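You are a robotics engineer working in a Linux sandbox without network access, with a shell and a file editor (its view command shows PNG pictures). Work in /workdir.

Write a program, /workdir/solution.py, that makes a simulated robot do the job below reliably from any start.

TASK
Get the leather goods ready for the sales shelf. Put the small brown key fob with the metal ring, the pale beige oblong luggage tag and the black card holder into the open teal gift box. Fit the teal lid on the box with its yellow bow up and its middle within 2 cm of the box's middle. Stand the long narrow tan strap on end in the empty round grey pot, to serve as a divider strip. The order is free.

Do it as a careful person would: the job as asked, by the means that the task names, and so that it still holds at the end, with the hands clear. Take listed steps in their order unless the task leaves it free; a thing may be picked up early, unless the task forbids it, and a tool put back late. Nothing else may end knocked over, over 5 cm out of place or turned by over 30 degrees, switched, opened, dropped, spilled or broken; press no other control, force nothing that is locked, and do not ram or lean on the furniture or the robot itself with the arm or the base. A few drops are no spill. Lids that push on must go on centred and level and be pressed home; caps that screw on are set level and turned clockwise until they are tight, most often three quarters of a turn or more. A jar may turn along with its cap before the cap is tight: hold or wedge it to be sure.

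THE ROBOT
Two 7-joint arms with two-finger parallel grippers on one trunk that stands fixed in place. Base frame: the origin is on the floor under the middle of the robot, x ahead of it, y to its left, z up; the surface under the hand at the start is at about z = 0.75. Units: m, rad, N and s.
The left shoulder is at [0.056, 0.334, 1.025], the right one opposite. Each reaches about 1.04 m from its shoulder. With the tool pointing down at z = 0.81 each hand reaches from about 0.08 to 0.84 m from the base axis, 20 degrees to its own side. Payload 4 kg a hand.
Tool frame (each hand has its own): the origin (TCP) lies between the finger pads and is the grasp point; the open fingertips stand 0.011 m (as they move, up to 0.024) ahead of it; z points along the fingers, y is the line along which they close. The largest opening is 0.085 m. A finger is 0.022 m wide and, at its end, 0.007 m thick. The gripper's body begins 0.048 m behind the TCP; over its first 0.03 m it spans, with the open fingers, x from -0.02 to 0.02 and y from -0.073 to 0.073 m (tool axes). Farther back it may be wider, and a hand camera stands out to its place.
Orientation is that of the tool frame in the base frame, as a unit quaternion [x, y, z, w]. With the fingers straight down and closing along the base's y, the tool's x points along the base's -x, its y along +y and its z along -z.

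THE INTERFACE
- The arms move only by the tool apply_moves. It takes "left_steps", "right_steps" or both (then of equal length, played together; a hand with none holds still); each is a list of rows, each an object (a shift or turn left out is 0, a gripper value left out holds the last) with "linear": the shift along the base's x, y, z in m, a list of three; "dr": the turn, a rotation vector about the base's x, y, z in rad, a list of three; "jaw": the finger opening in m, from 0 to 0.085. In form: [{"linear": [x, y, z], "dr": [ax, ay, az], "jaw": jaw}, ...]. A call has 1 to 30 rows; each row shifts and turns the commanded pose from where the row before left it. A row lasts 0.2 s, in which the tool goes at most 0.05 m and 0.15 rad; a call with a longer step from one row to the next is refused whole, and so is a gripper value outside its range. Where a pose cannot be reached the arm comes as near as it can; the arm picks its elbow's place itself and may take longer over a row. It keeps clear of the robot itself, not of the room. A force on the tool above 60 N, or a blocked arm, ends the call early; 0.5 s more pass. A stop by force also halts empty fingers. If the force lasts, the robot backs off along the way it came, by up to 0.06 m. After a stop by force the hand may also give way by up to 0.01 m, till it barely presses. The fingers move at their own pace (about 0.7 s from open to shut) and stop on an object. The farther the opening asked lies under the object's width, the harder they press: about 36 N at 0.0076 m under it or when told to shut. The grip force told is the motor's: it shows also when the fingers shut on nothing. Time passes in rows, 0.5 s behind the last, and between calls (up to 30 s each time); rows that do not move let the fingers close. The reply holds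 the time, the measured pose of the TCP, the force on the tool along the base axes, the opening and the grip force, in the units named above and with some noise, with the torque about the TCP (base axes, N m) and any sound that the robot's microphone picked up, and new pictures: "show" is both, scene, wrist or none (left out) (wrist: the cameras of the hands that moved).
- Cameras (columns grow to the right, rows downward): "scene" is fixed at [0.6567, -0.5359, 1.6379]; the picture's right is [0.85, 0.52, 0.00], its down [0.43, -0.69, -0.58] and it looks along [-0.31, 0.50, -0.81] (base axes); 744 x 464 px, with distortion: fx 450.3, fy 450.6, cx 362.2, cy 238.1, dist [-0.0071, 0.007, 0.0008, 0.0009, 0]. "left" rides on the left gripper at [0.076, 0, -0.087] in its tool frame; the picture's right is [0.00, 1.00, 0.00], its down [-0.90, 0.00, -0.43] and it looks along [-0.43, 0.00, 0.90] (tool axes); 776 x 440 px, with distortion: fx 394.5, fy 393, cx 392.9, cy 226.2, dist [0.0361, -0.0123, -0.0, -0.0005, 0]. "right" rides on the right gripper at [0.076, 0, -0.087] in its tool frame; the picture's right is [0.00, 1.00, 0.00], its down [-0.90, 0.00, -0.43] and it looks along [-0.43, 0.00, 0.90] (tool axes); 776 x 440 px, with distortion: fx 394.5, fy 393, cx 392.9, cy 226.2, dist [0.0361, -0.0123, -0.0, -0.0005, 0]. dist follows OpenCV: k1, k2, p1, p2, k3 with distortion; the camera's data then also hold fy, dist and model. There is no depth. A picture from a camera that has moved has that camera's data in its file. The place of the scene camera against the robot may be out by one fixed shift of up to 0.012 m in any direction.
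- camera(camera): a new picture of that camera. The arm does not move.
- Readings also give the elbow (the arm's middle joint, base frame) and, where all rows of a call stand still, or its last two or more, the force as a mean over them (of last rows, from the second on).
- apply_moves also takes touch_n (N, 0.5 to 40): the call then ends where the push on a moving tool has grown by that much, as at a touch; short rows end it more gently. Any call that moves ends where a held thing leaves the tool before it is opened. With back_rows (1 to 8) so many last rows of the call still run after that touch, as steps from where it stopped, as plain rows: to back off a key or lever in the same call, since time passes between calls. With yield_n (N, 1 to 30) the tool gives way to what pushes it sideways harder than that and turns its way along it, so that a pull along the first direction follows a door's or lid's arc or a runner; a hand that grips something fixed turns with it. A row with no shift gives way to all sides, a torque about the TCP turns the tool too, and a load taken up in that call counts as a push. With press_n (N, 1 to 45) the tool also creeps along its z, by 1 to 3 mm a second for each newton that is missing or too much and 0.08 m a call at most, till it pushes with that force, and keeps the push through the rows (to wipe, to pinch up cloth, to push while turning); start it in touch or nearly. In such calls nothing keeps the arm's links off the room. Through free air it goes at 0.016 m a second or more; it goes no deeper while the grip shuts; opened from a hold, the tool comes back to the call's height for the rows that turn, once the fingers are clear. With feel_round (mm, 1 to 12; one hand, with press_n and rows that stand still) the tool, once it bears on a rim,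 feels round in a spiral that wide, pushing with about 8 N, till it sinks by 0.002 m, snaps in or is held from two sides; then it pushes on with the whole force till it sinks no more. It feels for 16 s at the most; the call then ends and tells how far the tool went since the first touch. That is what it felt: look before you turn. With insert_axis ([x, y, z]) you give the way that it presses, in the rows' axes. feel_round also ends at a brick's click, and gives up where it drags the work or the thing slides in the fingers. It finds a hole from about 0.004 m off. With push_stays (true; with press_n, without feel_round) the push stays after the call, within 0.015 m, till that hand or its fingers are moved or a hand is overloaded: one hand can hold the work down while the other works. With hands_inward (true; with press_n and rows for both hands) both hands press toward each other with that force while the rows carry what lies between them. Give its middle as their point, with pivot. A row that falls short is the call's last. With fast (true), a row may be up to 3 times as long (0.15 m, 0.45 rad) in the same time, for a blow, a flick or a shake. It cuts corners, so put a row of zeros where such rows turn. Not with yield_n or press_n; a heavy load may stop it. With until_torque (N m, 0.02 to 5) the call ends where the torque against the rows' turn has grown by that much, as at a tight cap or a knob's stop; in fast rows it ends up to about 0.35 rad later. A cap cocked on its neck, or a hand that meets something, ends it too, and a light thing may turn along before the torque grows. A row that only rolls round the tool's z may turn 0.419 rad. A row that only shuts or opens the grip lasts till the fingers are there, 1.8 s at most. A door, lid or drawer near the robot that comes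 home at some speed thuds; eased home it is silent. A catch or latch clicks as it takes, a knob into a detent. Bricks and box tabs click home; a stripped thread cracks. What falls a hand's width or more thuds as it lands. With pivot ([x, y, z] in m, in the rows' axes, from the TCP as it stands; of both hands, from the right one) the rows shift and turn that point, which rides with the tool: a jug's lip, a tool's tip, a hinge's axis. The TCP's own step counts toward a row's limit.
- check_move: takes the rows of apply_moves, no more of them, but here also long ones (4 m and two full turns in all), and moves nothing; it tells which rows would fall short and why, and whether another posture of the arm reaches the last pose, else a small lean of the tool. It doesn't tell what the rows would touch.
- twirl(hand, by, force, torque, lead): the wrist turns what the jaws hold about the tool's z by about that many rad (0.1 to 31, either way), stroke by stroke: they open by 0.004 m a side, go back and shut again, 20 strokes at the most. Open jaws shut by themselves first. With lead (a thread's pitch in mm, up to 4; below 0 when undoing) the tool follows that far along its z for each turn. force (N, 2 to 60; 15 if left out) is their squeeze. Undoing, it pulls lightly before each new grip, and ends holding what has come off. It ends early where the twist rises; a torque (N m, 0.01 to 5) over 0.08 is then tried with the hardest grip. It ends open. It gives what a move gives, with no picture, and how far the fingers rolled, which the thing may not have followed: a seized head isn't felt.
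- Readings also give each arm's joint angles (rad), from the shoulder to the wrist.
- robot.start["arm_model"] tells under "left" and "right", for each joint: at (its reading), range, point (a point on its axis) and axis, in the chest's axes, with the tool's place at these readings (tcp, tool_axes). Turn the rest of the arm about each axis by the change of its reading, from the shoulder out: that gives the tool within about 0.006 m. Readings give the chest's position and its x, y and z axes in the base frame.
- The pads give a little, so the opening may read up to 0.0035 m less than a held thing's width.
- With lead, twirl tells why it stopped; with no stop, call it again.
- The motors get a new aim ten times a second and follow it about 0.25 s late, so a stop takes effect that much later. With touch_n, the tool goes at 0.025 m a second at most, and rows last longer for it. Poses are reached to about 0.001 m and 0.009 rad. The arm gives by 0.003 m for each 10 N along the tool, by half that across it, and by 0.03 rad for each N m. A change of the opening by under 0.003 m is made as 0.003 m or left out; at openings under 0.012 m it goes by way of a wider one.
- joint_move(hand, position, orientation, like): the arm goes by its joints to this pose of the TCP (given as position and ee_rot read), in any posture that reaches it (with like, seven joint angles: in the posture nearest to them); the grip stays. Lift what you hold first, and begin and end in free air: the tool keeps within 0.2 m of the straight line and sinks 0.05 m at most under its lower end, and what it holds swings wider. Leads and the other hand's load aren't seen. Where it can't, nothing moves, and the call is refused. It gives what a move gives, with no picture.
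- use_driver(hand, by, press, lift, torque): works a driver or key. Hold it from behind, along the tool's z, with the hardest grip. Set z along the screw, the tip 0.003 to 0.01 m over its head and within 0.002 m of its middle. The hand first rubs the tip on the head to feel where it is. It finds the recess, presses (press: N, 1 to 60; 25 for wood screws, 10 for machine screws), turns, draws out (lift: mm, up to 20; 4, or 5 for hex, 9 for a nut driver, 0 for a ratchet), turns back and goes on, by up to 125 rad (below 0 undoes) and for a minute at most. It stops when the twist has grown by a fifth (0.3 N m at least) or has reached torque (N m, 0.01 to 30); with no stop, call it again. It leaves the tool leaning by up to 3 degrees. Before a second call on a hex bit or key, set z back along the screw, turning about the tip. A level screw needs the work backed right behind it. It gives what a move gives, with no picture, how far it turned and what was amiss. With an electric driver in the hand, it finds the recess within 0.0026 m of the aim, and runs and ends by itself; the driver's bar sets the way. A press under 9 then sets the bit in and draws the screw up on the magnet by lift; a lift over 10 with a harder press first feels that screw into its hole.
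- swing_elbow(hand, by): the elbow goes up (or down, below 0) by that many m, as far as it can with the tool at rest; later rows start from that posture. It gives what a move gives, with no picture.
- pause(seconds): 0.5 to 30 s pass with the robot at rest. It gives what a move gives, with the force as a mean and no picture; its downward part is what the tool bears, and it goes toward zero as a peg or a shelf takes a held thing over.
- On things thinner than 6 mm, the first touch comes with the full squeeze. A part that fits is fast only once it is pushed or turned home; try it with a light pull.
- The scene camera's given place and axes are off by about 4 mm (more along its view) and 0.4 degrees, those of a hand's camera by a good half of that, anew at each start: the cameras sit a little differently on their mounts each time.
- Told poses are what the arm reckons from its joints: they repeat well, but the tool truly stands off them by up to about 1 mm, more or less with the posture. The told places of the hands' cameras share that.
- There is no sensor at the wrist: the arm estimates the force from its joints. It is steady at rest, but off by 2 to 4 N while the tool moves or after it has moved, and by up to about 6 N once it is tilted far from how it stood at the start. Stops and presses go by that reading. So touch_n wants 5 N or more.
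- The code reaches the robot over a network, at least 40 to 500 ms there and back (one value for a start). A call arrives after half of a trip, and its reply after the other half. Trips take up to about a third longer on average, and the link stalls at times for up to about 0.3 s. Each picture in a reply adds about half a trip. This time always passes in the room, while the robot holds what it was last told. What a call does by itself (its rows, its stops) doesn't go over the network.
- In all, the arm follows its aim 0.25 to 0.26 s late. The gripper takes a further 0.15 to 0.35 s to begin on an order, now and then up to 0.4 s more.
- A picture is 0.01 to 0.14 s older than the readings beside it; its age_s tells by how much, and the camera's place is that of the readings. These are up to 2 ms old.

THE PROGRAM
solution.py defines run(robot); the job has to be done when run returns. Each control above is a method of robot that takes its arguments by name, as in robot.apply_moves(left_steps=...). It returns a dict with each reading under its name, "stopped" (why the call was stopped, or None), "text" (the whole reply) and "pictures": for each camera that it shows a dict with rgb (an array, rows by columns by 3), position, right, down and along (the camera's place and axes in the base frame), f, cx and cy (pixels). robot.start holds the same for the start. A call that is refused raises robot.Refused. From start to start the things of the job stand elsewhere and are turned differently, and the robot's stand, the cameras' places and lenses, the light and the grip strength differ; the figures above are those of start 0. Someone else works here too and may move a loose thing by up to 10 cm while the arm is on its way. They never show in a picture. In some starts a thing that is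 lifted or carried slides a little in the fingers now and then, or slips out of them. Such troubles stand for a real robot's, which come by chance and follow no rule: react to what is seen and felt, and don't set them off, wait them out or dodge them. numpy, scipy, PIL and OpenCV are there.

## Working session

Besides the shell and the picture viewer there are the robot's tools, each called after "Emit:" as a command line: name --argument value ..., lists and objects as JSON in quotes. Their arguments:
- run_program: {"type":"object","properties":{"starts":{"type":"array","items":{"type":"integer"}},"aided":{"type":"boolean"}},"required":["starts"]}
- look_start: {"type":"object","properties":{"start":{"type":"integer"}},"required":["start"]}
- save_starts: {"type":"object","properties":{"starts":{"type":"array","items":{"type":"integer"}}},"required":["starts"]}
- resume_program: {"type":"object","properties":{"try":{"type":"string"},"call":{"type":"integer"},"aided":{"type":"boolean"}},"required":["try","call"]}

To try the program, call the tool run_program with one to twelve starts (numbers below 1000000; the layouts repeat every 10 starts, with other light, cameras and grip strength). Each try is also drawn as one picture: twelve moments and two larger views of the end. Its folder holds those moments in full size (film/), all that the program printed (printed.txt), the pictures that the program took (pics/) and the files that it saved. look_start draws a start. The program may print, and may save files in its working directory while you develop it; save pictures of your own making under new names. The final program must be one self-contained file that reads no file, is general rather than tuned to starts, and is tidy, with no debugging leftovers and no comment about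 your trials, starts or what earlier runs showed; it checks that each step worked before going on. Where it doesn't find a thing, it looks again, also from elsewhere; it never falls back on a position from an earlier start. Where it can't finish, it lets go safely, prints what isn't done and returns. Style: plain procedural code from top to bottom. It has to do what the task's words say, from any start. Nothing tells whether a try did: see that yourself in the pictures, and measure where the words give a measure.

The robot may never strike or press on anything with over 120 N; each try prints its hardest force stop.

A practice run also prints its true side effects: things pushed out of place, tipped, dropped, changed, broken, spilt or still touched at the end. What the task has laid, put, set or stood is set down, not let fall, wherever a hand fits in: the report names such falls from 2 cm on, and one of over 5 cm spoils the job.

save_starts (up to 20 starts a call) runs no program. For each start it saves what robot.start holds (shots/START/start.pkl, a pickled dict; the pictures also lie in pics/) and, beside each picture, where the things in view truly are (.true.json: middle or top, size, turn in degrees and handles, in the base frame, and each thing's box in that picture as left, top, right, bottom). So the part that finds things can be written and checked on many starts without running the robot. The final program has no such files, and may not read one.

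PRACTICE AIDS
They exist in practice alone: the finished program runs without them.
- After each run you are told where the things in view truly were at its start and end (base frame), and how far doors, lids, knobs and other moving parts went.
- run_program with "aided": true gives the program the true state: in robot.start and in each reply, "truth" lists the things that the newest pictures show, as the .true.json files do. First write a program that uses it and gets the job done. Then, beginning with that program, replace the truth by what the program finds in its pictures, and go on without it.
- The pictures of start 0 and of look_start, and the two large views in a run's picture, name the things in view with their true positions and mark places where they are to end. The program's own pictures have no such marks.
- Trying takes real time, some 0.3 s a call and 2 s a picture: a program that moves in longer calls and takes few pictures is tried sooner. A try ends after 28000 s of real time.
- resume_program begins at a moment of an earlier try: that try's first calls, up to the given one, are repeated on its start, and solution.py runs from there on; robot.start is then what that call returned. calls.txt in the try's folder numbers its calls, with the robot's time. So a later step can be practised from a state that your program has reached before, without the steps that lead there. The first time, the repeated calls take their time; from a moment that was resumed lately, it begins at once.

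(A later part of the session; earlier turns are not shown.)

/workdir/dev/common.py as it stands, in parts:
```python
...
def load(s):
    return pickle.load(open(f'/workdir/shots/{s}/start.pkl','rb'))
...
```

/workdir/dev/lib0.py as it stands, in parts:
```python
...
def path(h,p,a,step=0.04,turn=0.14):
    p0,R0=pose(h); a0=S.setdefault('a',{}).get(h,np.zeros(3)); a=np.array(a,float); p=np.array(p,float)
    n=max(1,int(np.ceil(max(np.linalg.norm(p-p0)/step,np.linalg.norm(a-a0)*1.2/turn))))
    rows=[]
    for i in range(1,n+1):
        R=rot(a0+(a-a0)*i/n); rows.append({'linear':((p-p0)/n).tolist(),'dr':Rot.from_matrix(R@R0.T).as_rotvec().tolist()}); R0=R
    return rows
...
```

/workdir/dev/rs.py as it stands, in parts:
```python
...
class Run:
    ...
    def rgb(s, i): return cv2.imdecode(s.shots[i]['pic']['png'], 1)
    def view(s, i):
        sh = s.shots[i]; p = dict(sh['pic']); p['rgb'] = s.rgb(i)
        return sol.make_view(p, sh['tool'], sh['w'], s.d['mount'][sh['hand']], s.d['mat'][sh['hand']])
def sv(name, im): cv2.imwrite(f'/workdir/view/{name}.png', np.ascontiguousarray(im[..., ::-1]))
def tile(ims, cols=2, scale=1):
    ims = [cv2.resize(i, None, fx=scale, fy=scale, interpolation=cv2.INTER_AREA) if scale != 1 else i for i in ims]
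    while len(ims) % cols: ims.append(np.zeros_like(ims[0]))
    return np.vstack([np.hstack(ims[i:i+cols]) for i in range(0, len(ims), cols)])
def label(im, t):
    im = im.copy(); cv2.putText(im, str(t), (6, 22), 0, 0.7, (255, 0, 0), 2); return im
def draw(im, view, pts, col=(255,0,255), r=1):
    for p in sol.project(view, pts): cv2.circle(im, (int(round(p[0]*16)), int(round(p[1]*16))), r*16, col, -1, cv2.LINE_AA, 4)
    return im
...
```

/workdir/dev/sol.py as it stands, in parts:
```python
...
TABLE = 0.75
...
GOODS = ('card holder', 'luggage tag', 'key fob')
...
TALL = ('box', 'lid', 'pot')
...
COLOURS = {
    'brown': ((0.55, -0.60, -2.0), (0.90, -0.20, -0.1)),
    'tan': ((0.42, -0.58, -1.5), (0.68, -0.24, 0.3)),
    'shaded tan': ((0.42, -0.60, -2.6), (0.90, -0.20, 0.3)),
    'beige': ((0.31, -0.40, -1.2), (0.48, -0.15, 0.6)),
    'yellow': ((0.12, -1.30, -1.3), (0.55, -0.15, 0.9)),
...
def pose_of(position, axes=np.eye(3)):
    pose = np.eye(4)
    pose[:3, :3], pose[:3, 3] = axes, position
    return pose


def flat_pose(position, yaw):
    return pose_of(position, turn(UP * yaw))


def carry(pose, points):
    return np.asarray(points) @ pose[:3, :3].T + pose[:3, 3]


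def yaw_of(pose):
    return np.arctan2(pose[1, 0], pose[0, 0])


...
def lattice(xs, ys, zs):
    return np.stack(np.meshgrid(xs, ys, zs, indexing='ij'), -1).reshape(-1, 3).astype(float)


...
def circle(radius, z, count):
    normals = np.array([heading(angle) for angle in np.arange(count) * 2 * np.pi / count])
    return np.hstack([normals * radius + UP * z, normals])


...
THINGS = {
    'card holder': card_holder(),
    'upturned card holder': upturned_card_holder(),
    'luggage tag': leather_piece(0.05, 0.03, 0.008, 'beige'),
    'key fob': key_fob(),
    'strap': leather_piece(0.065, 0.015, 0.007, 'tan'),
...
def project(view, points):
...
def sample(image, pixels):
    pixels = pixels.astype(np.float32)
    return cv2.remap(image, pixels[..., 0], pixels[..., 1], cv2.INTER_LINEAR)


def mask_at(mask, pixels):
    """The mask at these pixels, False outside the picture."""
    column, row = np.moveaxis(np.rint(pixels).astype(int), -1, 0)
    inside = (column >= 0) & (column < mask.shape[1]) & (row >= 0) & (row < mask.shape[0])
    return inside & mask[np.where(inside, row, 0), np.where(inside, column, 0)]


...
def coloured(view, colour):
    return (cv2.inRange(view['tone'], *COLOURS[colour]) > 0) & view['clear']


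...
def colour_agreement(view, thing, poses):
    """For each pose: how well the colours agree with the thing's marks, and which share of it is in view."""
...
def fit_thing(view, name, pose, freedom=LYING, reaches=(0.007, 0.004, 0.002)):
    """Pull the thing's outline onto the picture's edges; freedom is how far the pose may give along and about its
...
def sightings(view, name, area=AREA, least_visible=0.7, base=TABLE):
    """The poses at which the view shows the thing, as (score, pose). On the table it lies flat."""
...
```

Emit:
run_program --starts '[140,141,142,143,144,145,146,147,148,149]' --aided true

```text
start 140: the program ran to its end; ended at 378 s after 222 calls; force stops 0; side effects: none; picture: runs/031_start140/film.png
truly, at the start (base frame, m): leather key fob middle [0.584, 0.253, 0.753], turned -170.0 degrees; gift box top [0.482, 0.11, 0.754], turned -161.0 degrees; leather luggage tag middle [0.448, -0.125, 0.751], turned 32.0 degrees; plain card holder middle [0.461, 0.365, 0.753], turned 125.0 degrees; box lid middle [0.645, -0.113, 0.776], turned -92.0 degrees; gift box middle [0.482, 0.11, 0.798], turned -161.0 degrees; leather strap middle [0.505, -0.003, 0.751], turned 85.0 degrees; rivet press lever middle [0.828, 0.334, 1.039], turned to -0.0 degrees (shut 0.0, open 55.0); rivet press ram middle [0.79, 0.3, 0.895], slid to -0.0 (shut 0.0, open 0.026); brown whisker middle [0.688, 0.204, 0.756], turned -62.0 degrees; crooked brown whisker middle [0.709, 0.209, 0.756], turned 144.0 degrees; brown nose middle [0.701, 0.181, 0.755], turned 96.0 degrees; brown cat holder middle [0.694, 0.18, 0.753], turned 96.0 degrees; brush pot middle [0.492, -0.356, 0.792], turned -87.0 degrees; brown whisker middle [0.694, 0.155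, 0.756], turned 74.0 degrees; nylon mallet middle [0.743, 0.413, 0.77], turned -1.0 degrees
truly, at the end (base frame, m): leather key fob middle [0.488, 0.12, 0.765], turned -115.0 degrees; gift box top [0.482, 0.11, 0.754], turned -161.0 degrees; leather luggage tag middle [0.481, 0.109, 0.761], turned 65.0 degrees; plain card holder middle [0.479, 0.106, 0.757], turned 155.0 degrees; box lid middle [0.482, 0.11, 0.847], turned -70.0 degrees; gift box middle [0.482, 0.11, 0.798], turned -161.0 degrees; leather strap middle [0.5, -0.338, 0.818], turned 157.0 degrees; brush pot top [0.492, -0.356, 0.754], turned -87.0 degrees; brush pot middle [0.492, -0.356, 0.792], turned -87.0 degrees
truly, parts that move: rivet press lever turns from 0 (shut) to 55 (open) degrees: -0 at the start, -0 to -0 on the way, -0 at the end; rivet press ram slides from 0 (shut) to 26 (open) mm: -0 at the start, -0 to -0 on the way, -0 at the end; hot stamp ram slides from 0 (shut) to 26 (open) mm: -0 at the start, -0 to -0 on the way, -0 at the end; hot stamp switch turns from -12 (shut) to 12 (open) degrees: -12 at the start, -12 to -12 on the way, -12 at the end
The goods are in the closed box and the strap stands in the pot.

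start 141: the program ran to its end; ended at 369 s after 220 calls; force stops 0; side effects: none; picture: runs/031_start141/film.png
truly, at the start (base frame, m): leather key fob middle [0.391, 0.277, 0.753], turned 133.0 degrees; gift box top [0.52, 0.077, 0.754], turned 3.0 degrees; leather luggage tag middle [0.503, -0.256, 0.751], turned -151.0 degrees; plain card holder middle [0.352, 0.38, 0.753], turned 3.0 degrees; box lid middle [0.548, -0.129, 0.776], turned -10.0 degrees; gift box middle [0.52, 0.077, 0.798], turned 3.0 degrees; leather strap middle [0.381, -0.004, 0.751], turned -54.0 degrees; brush pot top [0.442, -0.331, 0.754], turned -12.0 degrees; brush pot middle [0.442, -0.331, 0.792], turned -12.0 degrees; rivet press ram middle [0.74, 0.3, 0.895], slid to -0.0 (shut 0.0, open 0.026); rivet press lever middle [0.778, 0.334, 1.039], turned to -0.0 degrees (shut 0.0, open 55.0); brown whisker middle [0.638, 0.204, 0.756], turned -62.0 degrees; brown whisker middle [0.644, 0.155, 0.756], turned 74.0 degrees; brown nose middle [0.651, 0.181, 0.755], turned 96.0 degrees; brown cat holder middle [0.644, 0.18, 0.753], turned 96.0 degrees; crooked brown whisker middle [0.659, 0.209, 0.756], turned 144.0 degrees
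truly, at the end (base frame, m): leather key fob middle [0.53, 0.069, 0.765], turned 138.0 degrees; gift box top [0.52, 0.077, 0.754], turned 3.0 degrees; leather luggage tag middle [0.521, 0.078, 0.761], turned -132.0 degrees; plain card holder middle [0.516, 0.081, 0.757], turned 49.0 degrees; box lid middle [0.52, 0.076, 0.847], turned -87.0 degrees; gift box middle [0.52, 0.077, 0.798], turned 3.0 degrees; leather strap middle [0.449, -0.315, 0.817], turned 156.0 degrees; brush pot top [0.442, -0.331, 0.754], turned -12.0 degrees; brush pot middle [0.442, -0.331, 0.792], turned -12.0 degrees; rivet press lever middle [0.778, 0.334, 1.039], turned to -0.0 degrees (shut 0.0, open 55.0); rivet press ram middle [0.74, 0.3, 0.895], slid to -0.0 (shut 0.0, open 0.026); nylon mallet middle [0.693, 0.413, 0.77], turned -1.0 degrees
truly, parts that move: rivet press ram slides from 0 (shut) to 26 (open) mm: -0 at the start, -0 to -0 on the way, -0 at the end; rivet press lever turns from 0 (shut) to 55 (open) degrees: -0 at the start, -0 to -0 on the way, -0 at the end; hot stamp lever turns from 0 (shut) to 55 (open) degrees: -0 at the start, -0 to -0 on the way, -0 at the end
The goods are in the closed box and the strap stands in the pot.

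start 142: the program ran to its end; ended at 313 s after 181 calls; force stops 0; side effects: none; picture: runs/031_start142/film.png
truly, at the start (base frame, m): leather key fob middle [0.387, 0.355, 0.753], turned 179.0 degrees; gift box top [0.59, 0.1, 0.754], turned 90.0 degrees; leather luggage tag middle [0.434, -0.137, 0.751], turned -45.0 degrees; plain card holder middle [0.523, 0.244, 0.753], turned -88.0 degrees; box lid middle [0.612, -0.141, 0.776], turned 179.0 degrees; gift box middle [0.59, 0.1, 0.798], turned 90.0 degrees; leather strap middle [0.402, 0.027, 0.751], turned -10.0 degrees; brush pot top [0.457, -0.386, 0.754], turned -147.0 degrees; rivet press ram middle [0.79, 0.3, 0.895], slid to -0.0 (shut 0.0, open 0.026); rivet press lever middle [0.828, 0.334, 1.039], turned to -0.0 degrees (shut 0.0, open 55.0); brown whisker middle [0.688, 0.204, 0.756], turned -62.0 degrees; crooked brown whisker middle [0.709, 0.209, 0.756], turned 144.0 degrees; brown nose middle [0.701, 0.181, 0.755], turned 96.0 degrees; brown cat holder middle [0.694, 0.18, 0.753], turned 96.0 degrees; brown whisker middle [0.694, 0.155, 0.756], turned 74.0 degrees; brown whisker middle [0.713, 0.157, 0.756], turned -62.0 degrees
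truly, at the end (base frame, m): leather key fob middle [0.597, 0.09, 0.765], turned 137.0 degrees; gift box top [0.59, 0.1, 0.754], turned 90.0 degrees; leather luggage tag middle [0.561, 0.1, 0.761], turned 1.0 degrees; plain card holder middle [0.588, 0.111, 0.756], turned -178.0 degrees; box lid middle [0.589, 0.101, 0.847], turned -179.0 degrees; gift box middle [0.59, 0.1, 0.798], turned 90.0 degrees; leather strap middle [0.467, -0.368, 0.819], turned 152.0 degrees; brush pot top [0.457, -0.386, 0.754], turned -148.0 degrees; brush pot middle [0.457, -0.386, 0.792], turned -148.0 degrees
truly, parts that move: rivet press ram slides from 0 (shut) to 26 (open) mm: -0 at the start, -0 to -0 on the way, -0 at the end; rivet press lever turns from 0 (shut) to 55 (open) degrees: -0 at the start, -0 to -0 on the way, -0 at the end
The goods are in the closed box and the strap stands in the pot.

start 143: the program ran to its end; ended at 345 s after 190 calls; force stops 0; side effects: none; picture: runs/031_start143/film.png
truly, at the start (base frame, m): leather key fob middle [0.365, 0.418, 0.753], turned 142.0 degrees; gift box top [0.54, 0.15, 0.754], turned 90.0 degrees; leather luggage tag middle [0.372, -0.369, 0.751], turned -63.0 degrees; plain card holder middle [0.413, 0.268, 0.753], turned 84.0 degrees; box lid middle [0.452, -0.074, 0.776], turned 14.0 degrees; gift box middle [0.54, 0.15, 0.798], turned 90.0 degrees; leather strap middle [0.348, -0.026, 0.751], turned 158.0 degrees; brush pot top [0.7, -0.2, 0.754], turned 50.0 degrees; rivet press lever middle [0.778, 0.384, 1.039], turned to -0.0 degrees (shut 0.0, open 55.0)
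truly, at the end (base frame, m): box lid middle [0.54, 0.151, 0.847], turned 90.0 degrees; gift box middle [0.54, 0.15, 0.798], turned 90.0 degrees; leather strap middle [0.704, -0.182, 0.818], turned 171.0 degrees; brush pot top [0.7, -0.2, 0.754], turned 50.0 degrees; rivet press lever middle [0.778, 0.384, 1.039], turned to -0.0 degrees (shut 0.0, open 55.0); rivet press ram middle [0.74, 0.35, 0.895], slid to -0.0 (shut 0.0, open 0.026)
truly, parts that move: rivet press lever turns from 0 (shut) to 55 (open) degrees: -0 at the start, -0 to -0 on the way, -0 at the end; rivet press ram slides from 0 (shut) to 26 (open) mm: -0 at the start, -0 to -0 on the way, -0 at the end; hot stamp ram slides from 0 (shut) to 26 (open) mm: -0 at the start, -0 to -0 on the way, -0 at the end
The goods are in the closed box and the strap stands in the pot.

start 144: the program ran to its end; ended at 281 s after 170 calls; force stops 0; side effects: none; picture: runs/031_start144/film.png
truly, at the start (base frame, m): leather key fob middle [0.429, 0.302, 0.753], turned -93.0 degrees; gift box top [0.402, -0.028, 0.754], turned 11.0 degrees; leather luggage tag middle [0.522, -0.146, 0.751], turned -140.0 degrees; plain card holder middle [0.351, 0.177, 0.753], turned -163.0 degrees; box lid middle [0.507, -0.305, 0.776], turned 4.0 degrees; gift box middle [0.402, -0.028, 0.798], turned 11.0 degrees; leather strap middle [0.31, -0.159, 0.751], turned 75.0 degrees; brush pot top [0.377, -0.283, 0.754], turned 0.0 degrees; rivet press ram middle [0.69, 0.25, 0.895], slid to -0.0 (shut 0.0, open 0.026); brown whisker middle [0.594, 0.105, 0.756], turned 74.0 degrees; brown whisker middle [0.588, 0.154, 0.756], turned -62.0 degrees; brown nose middle [0.601, 0.131, 0.755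], turned 96.0 degrees; rivet press lever middle [0.728, 0.284, 1.039], turned to -0.0 degrees (shut 0.0, open 55.0); brush pot middle [0.377, -0.283, 0.792], turned 0.0 degrees; brown cat holder middle [0.594, 0.13, 0.753], turned 96.0 degrees; brown whisker middle [0.613, 0.107, 0.756], turned -62.0 degrees
truly, at the end (base frame, m): leather key fob middle [0.407, -0.023, 0.766], turned -123.0 degrees; gift box top [0.403, -0.028, 0.754], turned 12.0 degrees; leather luggage tag middle [0.402, -0.028, 0.761], turned -123.0 degrees; plain card holder middle [0.402, -0.029, 0.757], turned -112.0 degrees; box lid middle [0.402, -0.028, 0.847], turned 12.0 degrees; gift box middle [0.403, -0.028, 0.798], turned 12.0 degrees; leather strap middle [0.372, -0.265, 0.817], turned 20.0 degrees; brush pot top [0.377, -0.283, 0.754], turned 0.0 degrees; brush pot middle [0.377, -0.283, 0.792], turned 0.0 degrees; rivet press lever middle [0.728, 0.284, 1.039], turned to -0.0 degrees (shut 0.0, open 55.0); hot stamp lever middle [0.719, 0.526, 1.05], turned to -0.0 degrees (shut 0.0, open 55.0); rivet press ram middle [0.69, 0.25, 0.895], slid to -0.0 (shut 0.0, open 0.026); hot stamp press middle [0.672, 0.485, 0.862], turned 90.0 degrees; nylon mallet middle [0.643, 0.363, 0.77], turned -1.0 degrees; hot stamp ram middle [0.7, 0.485, 0.872], slid to -0.0 (shut 0.0, open 0.026)
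truly, parts that move: rivet press ram slides from 0 (shut) to 26 (open) mm: -0 at the start, -0 to -0 on the way, -0 at the end; rivet press lever turns from 0 (shut) to 55 (open) degrees: -0 at the start, -0 to -0 on the way, -0 at the end; hot stamp lever turns from 0 (shut) to 55 (open) degrees: -0 at the start, -0 to -0 on the way, -0 at the end; hot stamp ram slides from 0 (shut) to 26 (open) mm: -0 at the start, -0 to -0 on the way, -0 at the end
The goods are in the closed box and the strap stands in the pot.

start 145: the program ran to its end; ended at 464 s after 213 calls; force stops 0; side effects: none; picture: runs/031_start145/film.png
truly, at the start (base frame, m): leather key fob middle [0.528, 0.438, 0.753], turned -65.0 degrees; gift box top [0.54, 0.1, 0.754], turned 90.0 degrees; leather luggage tag middle [0.452, -0.377, 0.751], turned -155.0 degrees; plain card holder middle [0.431, 0.335, 0.753], turned -86.0 degrees; box lid middle [0.433, -0.219, 0.776], turned -154.0 degrees; gift box middle [0.54, 0.1, 0.798], turned 90.0 degrees; leather strap middle [0.408, 0.155, 0.751], turned 19.0 degrees; brush pot top [0.537, -0.367, 0.754], turned -84.0 degrees; brown whisker middle [0.638, 0.204, 0.756], turned -62.0 degrees; rivet press ram middle [0.74, 0.3, 0.895], slid to -0.0 (shut 0.0, open 0.026); brown nose middle [0.651, 0.181, 0.755], turned 96.0 degrees; brown cat holder middle [0.644, 0.18, 0.753], turned 96.0 degrees; crooked brown whisker middle [0.659, 0.209, 0.756], turned 144.0 degrees; rivet press lever middle [0.778, 0.334, 1.039], turned to -0.0 degrees (shut 0.0, open 55.0); brush pot middle [0.537, -0.367, 0.792], turned -84.0 degrees; nylon mallet middle [0.693, 0.413, 0.77], turned -1.0 degrees
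truly, at the end (base frame, m): leather key fob middle [0.549, 0.108, 0.766], turned -135.0 degrees; gift box top [0.541, 0.101, 0.754], turned 90.0 degrees; leather luggage tag middle [0.541, 0.102, 0.761], turned -135.0 degrees; plain card holder middle [0.542, 0.106, 0.757], turned -44.0 degrees; box lid middle [0.54, 0.101, 0.847], turned -180.0 degrees; gift box middle [0.541, 0.101, 0.798], turned 90.0 degrees; leather strap middle [0.542, -0.346, 0.819], turned -6.0 degrees; brush pot top [0.537, -0.366, 0.754], turned -84.0 degrees; brush pot middle [0.537, -0.366, 0.792], turned -84.0 degrees; rivet press lever middle [0.778, 0.334, 1.039], turned to -0.0 degrees (shut 0.0, open 55.0); rivet press ram middle [0.74, 0.3, 0.895], slid to -0.0 (shut 0.0, open 0.026); nylon mallet middle [0.693, 0.413, 0.77], turned -1.0 degrees
truly, parts that move: rivet press ram slides from 0 (shut) to 26 (open) mm: -0 at the start, -0 to -0 on the way, -0 at the end; rivet press lever turns from 0 (shut) to 55 (open) degrees: -0 at the start, -0 to -0 on the way, -0 at the end; hot stamp lever turns from 0 (shut) to 55 (open) degrees: -0 at the start, -0 to -0 on the way, -0 at the end; hot stamp ram slides from 0 (shut) to 26 (open) mm: -0 at the start, -0 to -0 on the way, -0 at the end
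The goods are in the closed box and the strap stands in the pot.

start 146: the program ran to its end; ended at 321 s after 169 calls; force stops 0; side effects: none; picture: runs/031_start146/film.png
truly, at the start (base frame, m): leather key fob middle [0.46, 0.438, 0.753], turned 176.0 degrees; gift box top [0.54, 0.1, 0.754], turned 90.0 degrees; leather luggage tag middle [0.424, -0.359, 0.751], turned -116.0 degrees; plain card holder middle [0.369, 0.162, 0.753], turned 52.0 degrees; box lid middle [0.53, -0.124, 0.776], turned -174.0 degrees; gift box middle [0.54, 0.1, 0.798], turned 90.0 degrees; leather strap middle [0.368, -0.12, 0.751], turned -81.0 degrees; brush pot top [0.73, -0.232, 0.754], turned -107.0 degrees; rivet press lever middle [0.778, 0.334, 1.039], turned to -0.0 degrees (shut 0.0, open 55.0); rivet press ram middle [0.74, 0.3, 0.895], slid to -0.0 (shut 0.0, open 0.026); brown whisker middle [0.638, 0.204, 0.756], turned -62.0 degrees; brown nose middle [0.651, 0.181, 0.755], turned 96.0 degrees; brown cat holder middle [0.644, 0.18, 0.753], turned 96.0 degrees; crooked brown whisker middle [0.659, 0.209, 0.756], turned 144.0 degrees
truly, at the end (base frame, m): leather key fob middle [0.549, 0.091, 0.765], turned 135.0 degrees; gift box top [0.54, 0.1, 0.754], turned 90.0 degrees; leather luggage tag middle [0.539, 0.099, 0.761], turned -134.0 degrees; plain card holder middle [0.537, 0.106, 0.757], turned 46.0 degrees; box lid middle [0.54, 0.1, 0.847], turned -179.0 degrees; gift box middle [0.54, 0.1, 0.798], turned 90.0 degrees; leather strap middle [0.739, -0.249, 0.818], turned -151.0 degrees; brush pot top [0.73, -0.232, 0.754], turned -107.0 degrees; rivet press lever middle [0.778, 0.334, 1.039], turned to -0.0 degrees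 (shut 0.0, open 55.0); rivet press ram middle [0.74, 0.3, 0.895], slid to -0.0 (shut 0.0, open 0.026); nylon mallet middle [0.693, 0.413, 0.77], turned -1.0 degrees
truly, parts that move: rivet press lever turns from 0 (shut) to 55 (open) degrees: -0 at the start, -0 to -0 on the way, -0 at the end; rivet press ram slides from 0 (shut) to 26 (open) mm: -0 at the start, -0 to -0 on the way, -0 at the end; hot stamp lever turns from 0 (shut) to 55 (open) degrees: -0 at the start, -0 to -0 on the way, -0 at the end; hot stamp ram slides from 0 (shut) to 26 (open) mm: -0 at the start, -0 to -0 on the way, -0 at the end
The goods are in the closed box and the strap stands in the pot.

start 147: the program ran to its end; ended at 382 s after 232 calls; force stops 0; side effects: none; picture: runs/031_start147/film.png
truly, at the start (base frame, m): leather key fob middle [0.581, 0.233, 0.753], turned -30.0 degrees; gift box top [0.59, 0.1, 0.754], turned 90.0 degrees; leather luggage tag middle [0.576, -0.4, 0.751], turned 101.0 degrees; plain card holder middle [0.417, 0.386, 0.753], turned 37.0 degrees; box lid middle [0.685, -0.242, 0.776], turned 175.0 degrees; gift box middle [0.59, 0.1, 0.798], turned 90.0 degrees; leather strap middle [0.435, -0.058, 0.751], turned -11.0 degrees; brush pot top [0.433, -0.318, 0.754], turned -129.0 degrees; brush pot middle [0.433, -0.318, 0.792], turned -129.0 degrees; rivet press lever middle [0.828, 0.334, 1.039], turned to -0.0 degrees (shut 0.0, open 55.0)
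truly, at the end (base frame, m): leather key fob middle [0.59, 0.119, 0.766], turned -45.0 degrees; gift box top [0.59, 0.101, 0.754], turned 90.0 degrees; leather luggage tag middle [0.595, 0.106, 0.761], turned 135.0 degrees; plain card holder middle [0.586, 0.105, 0.757], turned 43.0 degrees; box lid middle [0.589, 0.101, 0.847], turned 179.0 degrees; gift box middle [0.59, 0.101, 0.798], turned 90.0 degrees; leather strap middle [0.439, -0.3, 0.818], turned 161.0 degrees; brush pot top [0.433, -0.318, 0.754], turned -129.0 degrees; brush pot middle [0.433, -0.318, 0.792], turned -129.0 degrees
truly, parts that move: rivet press lever turns from 0 (shut) to 55 (open) degrees: -0 at the start, -0 to -0 on the way, -0 at the end; rivet press ram slides from 0 (shut) to 26 (open) mm: -0 at the start, -0 to -0 on the way, -0 at the end
The goods are in the closed box and the strap stands in the pot.

start 148: the program ran to its end; ended at 493 s after 262 calls; force stops 0; side effects: none; picture: runs/031_start148/film.png
truly, at the start (base frame, m): leather key fob middle [0.443, 0.379, 0.753], turned 62.0 degrees; gift box top [0.328, 0.048, 0.754], turned 16.0 degrees; leather luggage tag middle [0.483, -0.307, 0.751], turned 66.0 degrees; plain card holder middle [0.329, 0.264, 0.753], turned 149.0 degrees; box lid middle [0.518, -0.011, 0.776], turned -32.0 degrees; gift box middle [0.328, 0.048, 0.798], turned 16.0 degrees; leather strap middle [0.322, -0.155, 0.751], turned 80.0 degrees; brush pot top [0.596, -0.218, 0.754], turned 146.0 degrees; rivet press lever middle [0.728, 0.334, 1.039], turned to -0.0 degrees (shut 0.0, open 55.0); rivet press ram middle [0.69, 0.3, 0.895], slid to -0.0 (shut 0.0, open 0.026); brush pot middle [0.596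, -0.218, 0.792], turned 146.0 degrees; brown whisker middle [0.588, 0.204, 0.756], turned -62.0 degrees; brown whisker middle [0.594, 0.155, 0.756], turned 74.0 degrees; brown nose middle [0.601, 0.181, 0.755], turned 96.0 degrees; brown cat holder middle [0.594, 0.18, 0.753], turned 96.0 degrees; crooked brown whisker middle [0.609, 0.209, 0.756], turned 144.0 degrees
truly, at the end (base frame, m): leather key fob middle [0.323, 0.038, 0.766], turned 61.0 degrees; gift box top [0.328, 0.048, 0.754], turned 16.0 degrees; leather luggage tag middle [0.327, 0.049, 0.761], turned 62.0 degrees; plain card holder middle [0.325, 0.05, 0.756], turned -164.0 degrees; box lid middle [0.328, 0.047, 0.847], turned -74.0 degrees; gift box middle [0.328, 0.048, 0.798], turned 16.0 degrees; leather strap middle [0.597, -0.239, 0.819], turned 1.0 degrees; rivet press lever middle [0.728, 0.334, 1.039], turned to -0.0 degrees (shut 0.0, open 55.0); rivet press ram middle [0.69, 0.3, 0.895], slid to -0.0 (shut 0.0, open 0.026); hot stamp lever middle [0.719, 0.576, 1.05], turned to -0.0 degrees (shut 0.0, open 55.0); nylon mallet middle [0.643, 0.413, 0.77], turned -1.0 degrees; brush pot middle [0.596, -0.218, 0.792], turned 146.0 degrees; hot stamp press middle [0.672, 0.535, 0.862], turned 90.0 degrees; hot stamp ram middle [0.7, 0.535, 0.872], slid to -0.0 (shut 0.0, open 0.026); brown whisker middle [0.588, 0.204, 0.756], turned -62.0 degrees
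truly, parts that move: rivet press lever turns from 0 (shut) to 55 (open) degrees: -0 at the start, -0 to -0 on the way, -0 at the end; rivet press ram slides from 0 (shut) to 26 (open) mm: -0 at the start, -0 to -0 on the way, -0 at the end; hot stamp lever turns from 0 (shut) to 55 (open) degrees: -0 at the start, -0 to -0 on the way, -0 at the end; hot stamp ram slides from 0 (shut) to 26 (open) mm: -0 at the start, -0 to -0 on the way, -0 at the end
The goods are in the closed box and the strap stands in the pot.

start 149: the program ran to its end; ended at 495 s after 252 calls; force stops 0; side effects: none; picture: runs/031_start149/film.png
truly, at the start (base frame, m): leather key fob middle [0.393, 0.31, 0.753], turned -132.0 degrees; gift box top [0.59, 0.15, 0.754], turned 90.0 degrees; leather luggage tag middle [0.392, -0.376, 0.751], turned 38.0 degrees; plain card holder middle [0.41, 0.185, 0.753], turned -54.0 degrees; box lid middle [0.558, -0.055, 0.776], turned -4.0 degrees; gift box middle [0.59, 0.15, 0.798], turned 90.0 degrees; leather strap middle [0.44, 0.071, 0.751], turned 98.0 degrees; brush pot middle [0.597, -0.3, 0.792], turned 61.0 degrees
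truly, at the end (base frame, m): box lid middle [0.591, 0.15, 0.847], turned 90.0 degrees; gift box middle [0.59, 0.15, 0.798], turned 90.0 degrees; leather strap middle [0.596, -0.282, 0.817], turned 2.0 degrees; brush pot middle [0.597, -0.3, 0.792], turned 60.0 degrees
truly, parts that move: rivet press lever turns from 0 (shut) to 55 (open) degrees: -0 at the start, -0 to -0 on the way, -0 at the end; rivet press ram slides from 0 (shut) to 26 (open) mm: -0 at the start, -0 to -0 on the way, -0 at the end
The goods are in the closed box and the strap stands in the pot.
```

```bash
cd /workdir; python dev/ev.py 031
```

```text
140 64:holder+ 71:shifted OK 109:tag? 120:search-tag 129:tag? 152:tag+ 154:LOST[0.8824] 154:back 178:tag+ OK 225:fob+ OK 269:lid+ OK 303:slide 321:strap? 349:strap+ OK
141 66:holder+ OK 98:slide 120:tag? 142:tag+ OK 173:search-fob 224:fob? 245:fob+ OK 287:lid+ OK 336:strap+ OK
142 64:holder+ 69:LOST[0.8856] 69:back OK 103:tag+ 108:LOST[0.8844] 108:back OK 135:fob+ OK 183:lid+ OK 230:strap? 246:strap? 279:strap+ OK
143 60:holder? 71:holder? 102:holder+ OK 157:tag+ OK 206:fob+ 212:shifted OK 254:lid+ OK 311:strap+ OK
144 65:holder+ 75:LOST[0.8726] 78:shifted 78:back OK 110:tag+ OK 156:fob+ OK 203:lid+ OK 253:strap+ OK
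145 77:holder+ OK 115:slide 138:tag? 164:tag+ OK 216:fob? 249:fob+ 254:LOST[0.8901] 254:back 267:fob? 295:fob+ OK 351:lid+ OK 420:strap+ OK
146 74:holder+ OK 128:tag+ OK 182:fob+ 189:shifted OK 232:lid+ OK 287:strap+ OK
147 66:holder+ OK 114:tag+ OK 162:fob+ OK 206:lid+ OK 296:strap? 313:search-strap 318:strap? 347:strap+ OK
148 71:holder+ 75:LOST[0.8859] 75:back no 90:holder? 99:slide 122:holder? 129:holder? 153:holder+ OK 202:tag+ 205:LOST[0.8852] 205:back 216:tag? 242:tag+ OK 291:fob+ 298:shifted OK 340:lid+ OK 396:strap+ 401:LOST[0.8097] 401:back 424:strap? 457:strap+ OK
149 73:holder+ OK 123:tag? 134:tag? relay 161:tag? 161:back 199:tag+ 202:LOST[0.8841] 202:back 216:tag? 245:tag+ 249:LOST[0.8841] 249:back 261:tag? 290:tag+ OK 342:fob+ 349:shifted OK 399:lid+ OK 460:strap+ OK
```

```bash
cd /workdir; awk '$1>=168 && $1<=232' runs/031_start141/log.txt | sed -E 's/J \[[^]]*\]//; s/off \[[^]]*\]//' | cut -c1-190; awk '$1>=236 && $1<=322' runs/031_start147/log.txt | sed -E 's/J \[[^]]*\]//; s/off \[[^]]*\]//' | cut -c1-190
```

```text
  169   = choose_grasp  left key fob -> [0.671 0.1563 0.7731 1.664 0 0]
  173   shot 19 left [0.6708 0.1551 0.9895 1.664 0 0]  w 0.0848 
  173   > search  key fob
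  177    shot 20 left [0.601 0.1527 0.9897 0.0497 0 0]  w 0.0848 
  182    shot 21 left [0.6731 0.087 0.9896 1.621 0 0]  w 0.0848 
  186    shot 22 left [0.7014 0.1692 0.9897 3.191 0 0]  w 0.0848 
  190    shot 23 left [0.6674 0.2259 0.9895 4.762 0 0]  w 0.0848 
  200    shot 24 left [0.3805 0.051 1.151 0 0 0]  w 0.0848 
  200    sight key fob (0.5731 P(0.3823 0.2853 0.7500|130.3 0.0 0.0))
  203    shot 25 left [0.5596 0.0204 1.1 0 0 0]  w 0.0848 
  209    shot 26 left [0.5206 0.0204 1.1 3.142 0 0]  w 0.0848 
  209    sight key fob (0.5718 P(0.3809 0.2856 0.7500|131.2 0.0 -0.0))
  214    shot 27 left [0.4611 0.2996 1.121 1.571 0 0]  w 0.0848 
  214    sight key fob (0.6739 P(0.3842 0.2858 0.7500|135.0 0.0 0.0))
  218    shot 28 left [0.3798 0.2994 1.15 0.1 0 0]  w 0.0848 
  218    sight key fob (0.6522 P(0.3848 0.2860 0.7500|135.1 -0.0 -0.0))
  224    shot 29 right [0.3806 -0.0508 1.149 -0 0 0]  w 0.0851 
  224    sight key fob (0.7312 P(0.3846 0.2842 0.7500|130.9 0.0 0.0))
  224   < search -> True
  224   = take  key fob box -> None
  224  < pack -> None
  224  > pack  key fob
  227   = choose_grasp  left key fob -> [0.3846 0.2842 0.7731 2.284 0 -0]
  230   shot 30 left [0.3841 0.2841 0.9909 2.284 0 0]  w 0.0848 
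  230   sight key fob (0.7352 P(0.3840 0.2863 0.7500|134.5 0.0 0.0)) (0.8986 P(0.3838 0.2866 0.7500|-45.8 0.0 0.0))
  230   = choose_grasp  left key fob -> [0.3838 0.2866 0.7731 2.343 -0 0]
  242   shot 27 right [0.5673 0.0917 0.9904 -3.017 0.0269 0.0005]  w 0.0179 
  242   fit lid (P(0.5658 0.0902 0.9367|179.8 -0.5 0.1) 1 0.625)
  242   = in_fingers  lid P(-0.0025 0.0010 0.0535|-173.0 1.5 -179.8) -> P(-0.0030 0.0013 0.0536|-173.1 2.0 -179.8)
  242   fit box (P(0.5900 0.1014 0.7500|0.2 -0.0 -0.0) 0.75 0.25)
  253   shot 28 right [0.5679 0.0916 0.9898 -3.018 0.0355 -0.0006]  w 0.0179  TRUE lid [0.568, 0.091, 0.962] y180 t0
  253   fit lid (P(0.5667 0.0912 0.9363|179.9 -0.4 -0.1) 0.9474 0.6042)
  253   = in_fingers  lid P(-0.0030 0.0013 0.0536|-173.1 2.0 -179.8) -> P(-0.0032 0.0004 0.0535|-173.1 2.5 -179.8)
  253   fit box (P(0.5900 0.1014 0.7500|0.2 -0.0 -0.0) 0.75 0.2812)
  267  < close_box -> None
  270  shot 29 right [0.571 0.0878 0.9894 -3.018 0 0]  w 0.0851  TRUE lid [0.589, 0.101, 0.847] y179 t0
  270  sight lid (0.8333 P(0.5894 0.1021 0.8207|-0.6 -0.4 0.0)) (0.8333 P(0.5894 0.1021 0.8207|179.4 0.4 -0.0))
  270  = lid_is_on  lid -> True
  270  = achieve  lid box   -> True
  270  > stand_strap  strap
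  275   shot 30 right [0.4339 -0.317 0.9896 -1.166 0 0]  w 0.0851 
  277   = choose_grasp  right strap -> [0.4252 -0.1037 0.7742 -4.897 -0.26 0]
  284   shot 31 right [0.4339 -0.0575 0.9907 -4.897 0 0]  w 0.0851 
  284   sight strap (1 P(0.4359 -0.0565 0.7500|79.8 0.0 0.0)) (0.6057 P(0.4394 -0.0370 0.7500|79.8 0.0 0.0))
  284   = choose_grasp  right strap -> [0.4278 -0.1014 0.7742 -4.89 -0.26 -0]
  294   = lower  right [0.4278 -0.1014 0.7742 -4.89 -0.26 -0] 0.006 -> -6.726e-05
  296   shot 32 right [0.428 -0.1015 0.7742 -4.89 -0.26 -0]  w 0.044  TRUE strap [0.472, 0.014, 0.751] y-10 t0
  296   fit strap (P(0.4359 -0.0565 0.7500|79.8 0.0 0.0) 0 1)
  296   = close_on  right strap [0.4278 -0.1014 0.7742 -4.89 -0.26 -0] -> False
  296   = take  strap pot -> None
  296  < stand_strap -> None
  296  > stand_strap  strap
  305   shot 33 right [0.4331 -0.3174 0.9887 -1.169 0 0]  w 0.0851 
  310   = choose_grasp  right strap -> [0.444 -0.0115 0.7742 -1.749 -0.26 0]
  313   shot 34 right [0.4353 -0.0567 0.9901 -1.749 0 0]  w 0.0851 
  313   > search  strap
  318    shot 35 right [0.3669 -0.0568 0.9902 0.0031 0 0]  w 0.0851 
  318    sight strap (1 P(0.4721 0.0154 0.7500|80.6 0.0 0.0)) (0.5857 P(0.4754 0.0350 0.7500|80.5 -0.0 0.0))
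  318   < search -> True
  318   = take  strap pot -> None
  318  < stand_strap -> None
  318  > stand_strap  strap
  322   shot 36 right [0.4348 -0.3179 0.9905 -1.168 0 0]  w 0.0851 
```

```bash
cd /workdir/dev; cat > u8.py <<'EOF'
from rs import *
r=Run('031_start141'); ims=[]
for i in range(6):
    v=r.view(i); im=r.rgb(i)
    for sc,p in sightings(v,'key fob'):
        print(i,round(sc,3),p[:2,3],np.degrees(yaw_of(p)).round())
        c=project(v,p[:3,3]).astype(int); draw(im,v,carry(p,THINGS['key fob']['edge'][::3,:3]),(255,0,255),1)
        if len(ims)<6:
            pad=np.pad(im,((60,60),(60,60),(0,0))); ims.append(label(cv2.resize(pad[c[1]:c[1]+120,c[0]:c[0]+120],None,fx=3,fy=3),'%d %.2f'%(i,sc)))
sv('s',tile(ims,3))
EOF
python u8.py
```

```text
0 0.569 [0.3839 0.286 ] 136.0
1 0.696 [0.671  0.1563] 95.0
1 0.557 [0.669 0.18 ] 94.0
1 0.677 [0.6672 0.2055] 94.0
2 0.632 [0.3838 0.2858] 135.0
4 0.573 [0.3831 0.2853] 131.0
4 0.605 [0.3823 0.287 ] -48.0
```

View /workdir/view/s.png

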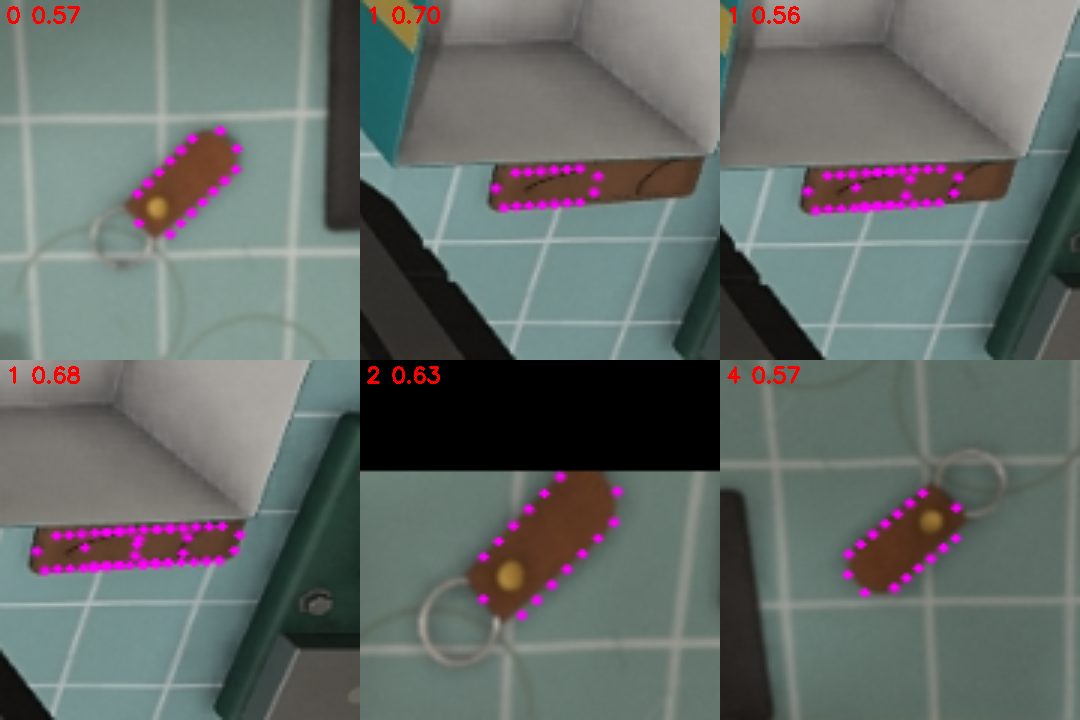

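```bash
cd /workdir/dev; nproc; cat > u9.py <<'EOF'
from rs import *
import glob, os
from multiprocessing import Pool
names=sorted(os.path.basename(d) for p in ('016','017','018','019','022','031') for d in glob.glob(f'/workdir/runs/{p}_start*') if os.path.exists(d+'/shots.pkl'))
def true_pose(n,t):
    y=np.radians(t['yaw']); P=flat_pose(np.r_[t['centre'][:2],TABLE],y)
    if n=='key fob': P=P@pose_of([0.011,0,0])
    if n in('luggage tag','strap'): P=P@flat_pose([0,0,0],np.pi/2)
    if n=='card holder': P=P@pose_of([0,-0.008,0])
    return P
def one(name):
    r=Run(name); out=[]; T={}
    for s in r.shots[:10][::-1]: T.update(s['T'])
    for i in range(6):
        v=r.view(i)
        for n in (*GOODS,'strap',*TALL):
            if n not in T: continue
            P=true_pose(n,T[n])
            for sc,p in sightings(v,n):
                ok=np.linalg.norm(p[:2,3]-P[:2,3])<0.012
                pts=carry(p,THINGS[n]['marks'][0][0]); px=project(v,pts); m=mask_at(v['clear'],px)
                tone=np.median(sample(v['tone'],px[None])[0][m],0)
                out.append((name,i,n,sc,ok,p,tone,mask_at(coloured(v,THINGS[n]['colour']),px)[m].mean()))
    return out
if __name__=='__main__':
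    cv2.setNumThreads(1)
    with Pool(4) as p: R=sum(p.map(one,names),[])
    pickle.dump(R,open('u9.pkl','wb')); print(len(names),len(R))
EOF
time OMP_NUM_THREADS=1 OPENBLAS_NUM_THREADS=1 python u9.py; cat > u10.py <<'EOF'
from rs import *
R=pickle.load(open('u9.pkl','rb'))
for n in (*GOODS,'strap',*TALL):
    A=[r for r in R if r[2]==n]; names=sorted({r[0] for r in R})
    t=np.array([r[6] for r in A if r[4]]); print(n,COLOURS[THINGS[n]['colour']]); print('   tone pct 0,2,50,98,100:',*[np.percentile(t[:,k],[0,2,50,98,100]).round(2) for k in range(3)])
    best=sorted((round(max([r[3] for r in A if r[0]==m and r[4]],default=0),2),m[9:]) for m in names); print('   weakest true',best[:6])
    P={m:[r[5] for r in A if r[0]==m and r[4]] for m in names}
    bad=sorted(((round(r[3],2),r[0][9:],r[1]) for r in A if not r[4] and all(np.linalg.norm(r[5][:2,3]-p[:2,3])>0.04 for p in P[r[0]])),reverse=True); print('   strongest false',len(bad),bad[:6])
EOF
python u10.py
```

```text
2
52 1984
card holder ((0.12, -0.15, -3.0), (0.36, 0.1, -0.7))
   tone pct 0,2,50,98,100: [0.21 0.21 0.23 0.25 0.25] [-0.06 -0.05 -0.03 -0.    0.  ] [-1.61 -1.52 -1.28 -1.04 -0.96]
   weakest true [(np.float64(0.97), '104'), (np.float64(0.97), '145'), (np.float64(0.98), '112'), (np.float64(0.98), '141'), (np.float64(0.98), '7'), (np.float64(0.99), '137')]
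   strongest false 0 []
luggage tag ((0.31, -0.4, -1.2), (0.48, -0.15, 0.6))
   tone pct 0,2,50,98,100: [0.35 0.37 0.39 0.41 0.41] [-0.34 -0.33 -0.29 -0.25 -0.24] [-0.2  -0.18 -0.02  0.16  0.17]
   weakest true [(np.float64(0.77), '9'), (np.float64(0.79), '139'), (np.float64(0.82), '109'), (np.float64(0.82), '149'), (np.float64(0.88), '107'), (np.float64(0.89), '117')]
   strongest false 0 []
key fob ((0.55, -0.6, -2.0), (0.9, -0.2, -0.1))
   tone pct 0,2,50,98,100: [0.59 0.61 0.64 0.67 0.69] [-0.47 -0.46 -0.42 -0.36 -0.35] [-1.13 -1.05 -0.81 -0.66 -0.64]
   weakest true [(np.float64(0.53), '7'), (np.float64(0.57), '133'), (np.float64(0.6), '107'), (np.float64(0.61), '112'), (np.float64(0.61), '145'), (np.float64(0.62), '127')]
   strongest false 11 [(np.float64(0.75), '1', 1), (np.float64(0.74), '131', 1), (np.float64(0.7), '141', 1), (np.float64(0.68), '141', 1), (np.float64(0.68), '131', 1), (np.float64(0.68), '101', 1)]
strap ((0.42, -0.58, -1.5), (0.68, -0.24, 0.3))
   tone pct 0,2,50,98,100: [0.48 0.49 0.54 0.57 0.58] [-0.52 -0.49 -0.43 -0.35 -0.32] [-1.04 -0.91 -0.51 -0.21 -0.16]
   weakest true [(np.float64(0.71), '108'), (np.float64(0.8), '138'), (np.float64(0.91), '134'), (np.float64(0.92), '104'), (np.float64(0.92), '4'), (np.float64(0.93), '113')]
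   strongest false 2 [(np.float64(0.72), '112', 5), (np.float64(0.72), '112', 5)]
box ((0.13, -0.13, -1.5), (0.31, 0.05, 0.8))
   tone pct 0,2,50,98,100: [0.2  0.2  0.22 0.23 0.23] [-0.06 -0.05 -0.03 -0.02 -0.02] [-0.57 -0.47 -0.21  0.    0.04]
   weakest true [(np.float64(0.63), '112'), (np.float64(0.68), '102'), (np.float64(0.69), '7'), (np.float64(0.7), '122'), (np.float64(0.7), '142'), (np.float64(0.72), '132')]
   strongest false 0 []
lid ((-3.0, -0.1, -2.2), (-0.11, 0.18, 0.4))
   tone pct 0,2,50,98,100: [-0.64 -0.63 -0.5  -0.26 -0.24] [0.01 0.02 0.03 0.04 0.04] [-0.59 -0.38 -0.17  0.02  0.08]
   weakest true [(np.float64(0.58), '134'), (np.float64(0.69), '4'), (np.float64(0.74), '109'), (np.float64(0.76), '139'), (np.float64(0.76), '9'), (np.float64(0.83), '141')]
   strongest false 0 []
pot ((-0.25, -0.03, -3.5), (0.17, 0.28, -0.6))
   tone pct 0,2,50,98,100: [-0.02  0.    0.04  0.12  0.14] [0.01 0.02 0.06 0.14 0.16] [-1.82 -1.74 -1.47 -1.24 -1.2 ]
   weakest true [(0, '136'), (0, '6'), (np.float64(0.73), '100'), (np.float64(0.81), '109'), (np.float64(0.81), '120'), (np.float64(0.84), '115')]
   strongest false 0 []
real	4m2.816s
user	7m18.974s
sys	0m11.366s
```

```bash
cd /workdir/dev; cat > u11.py <<'EOF'
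from rs import *
import glob, os, re
from u9 import true_pose
ims=[]
for name in ('031_start140','031_start141','031_start143','031_start145','022_start132','022_start138'):
    r=Run(name); T={}
    for i,s in enumerate(r.shots):
        T.update(s['T'])
        if i>=10 and 'key fob' in T and s['tool'][2,3]<0.79 and abs(s['w']-0.036)<0.003:
            for k in (i-1,):
                v=r.view(k); P=true_pose('key fob',T['key fob']); p,q,vis=fit_thing(v,'key fob',P)
                g=lattice(np.arange(-0.05,0.04,0.0002),np.arange(-0.02,0.02,0.0002),[0.003]).reshape(450,200,3)
                im=np.ascontiguousarray(sample(r.rgb(k),project(v,carry(p,g))).transpose(1,0,2))
                for e in THINGS['key fob']['edge']: cv2.circle(im,(int((e[0]+0.05)/0.0002),int((e[1]+0.02)/0.0002)),1,(255,0,255),-1)
                ims.append(label(im,'%s %.2f %.2f'%(name[-3:],q,colour_agreement(v,THINGS['key fob'],p[None])[0][0])))
            break
sv('s',tile(ims,3))
EOF
python u11.py
```

```text
(no output)
```

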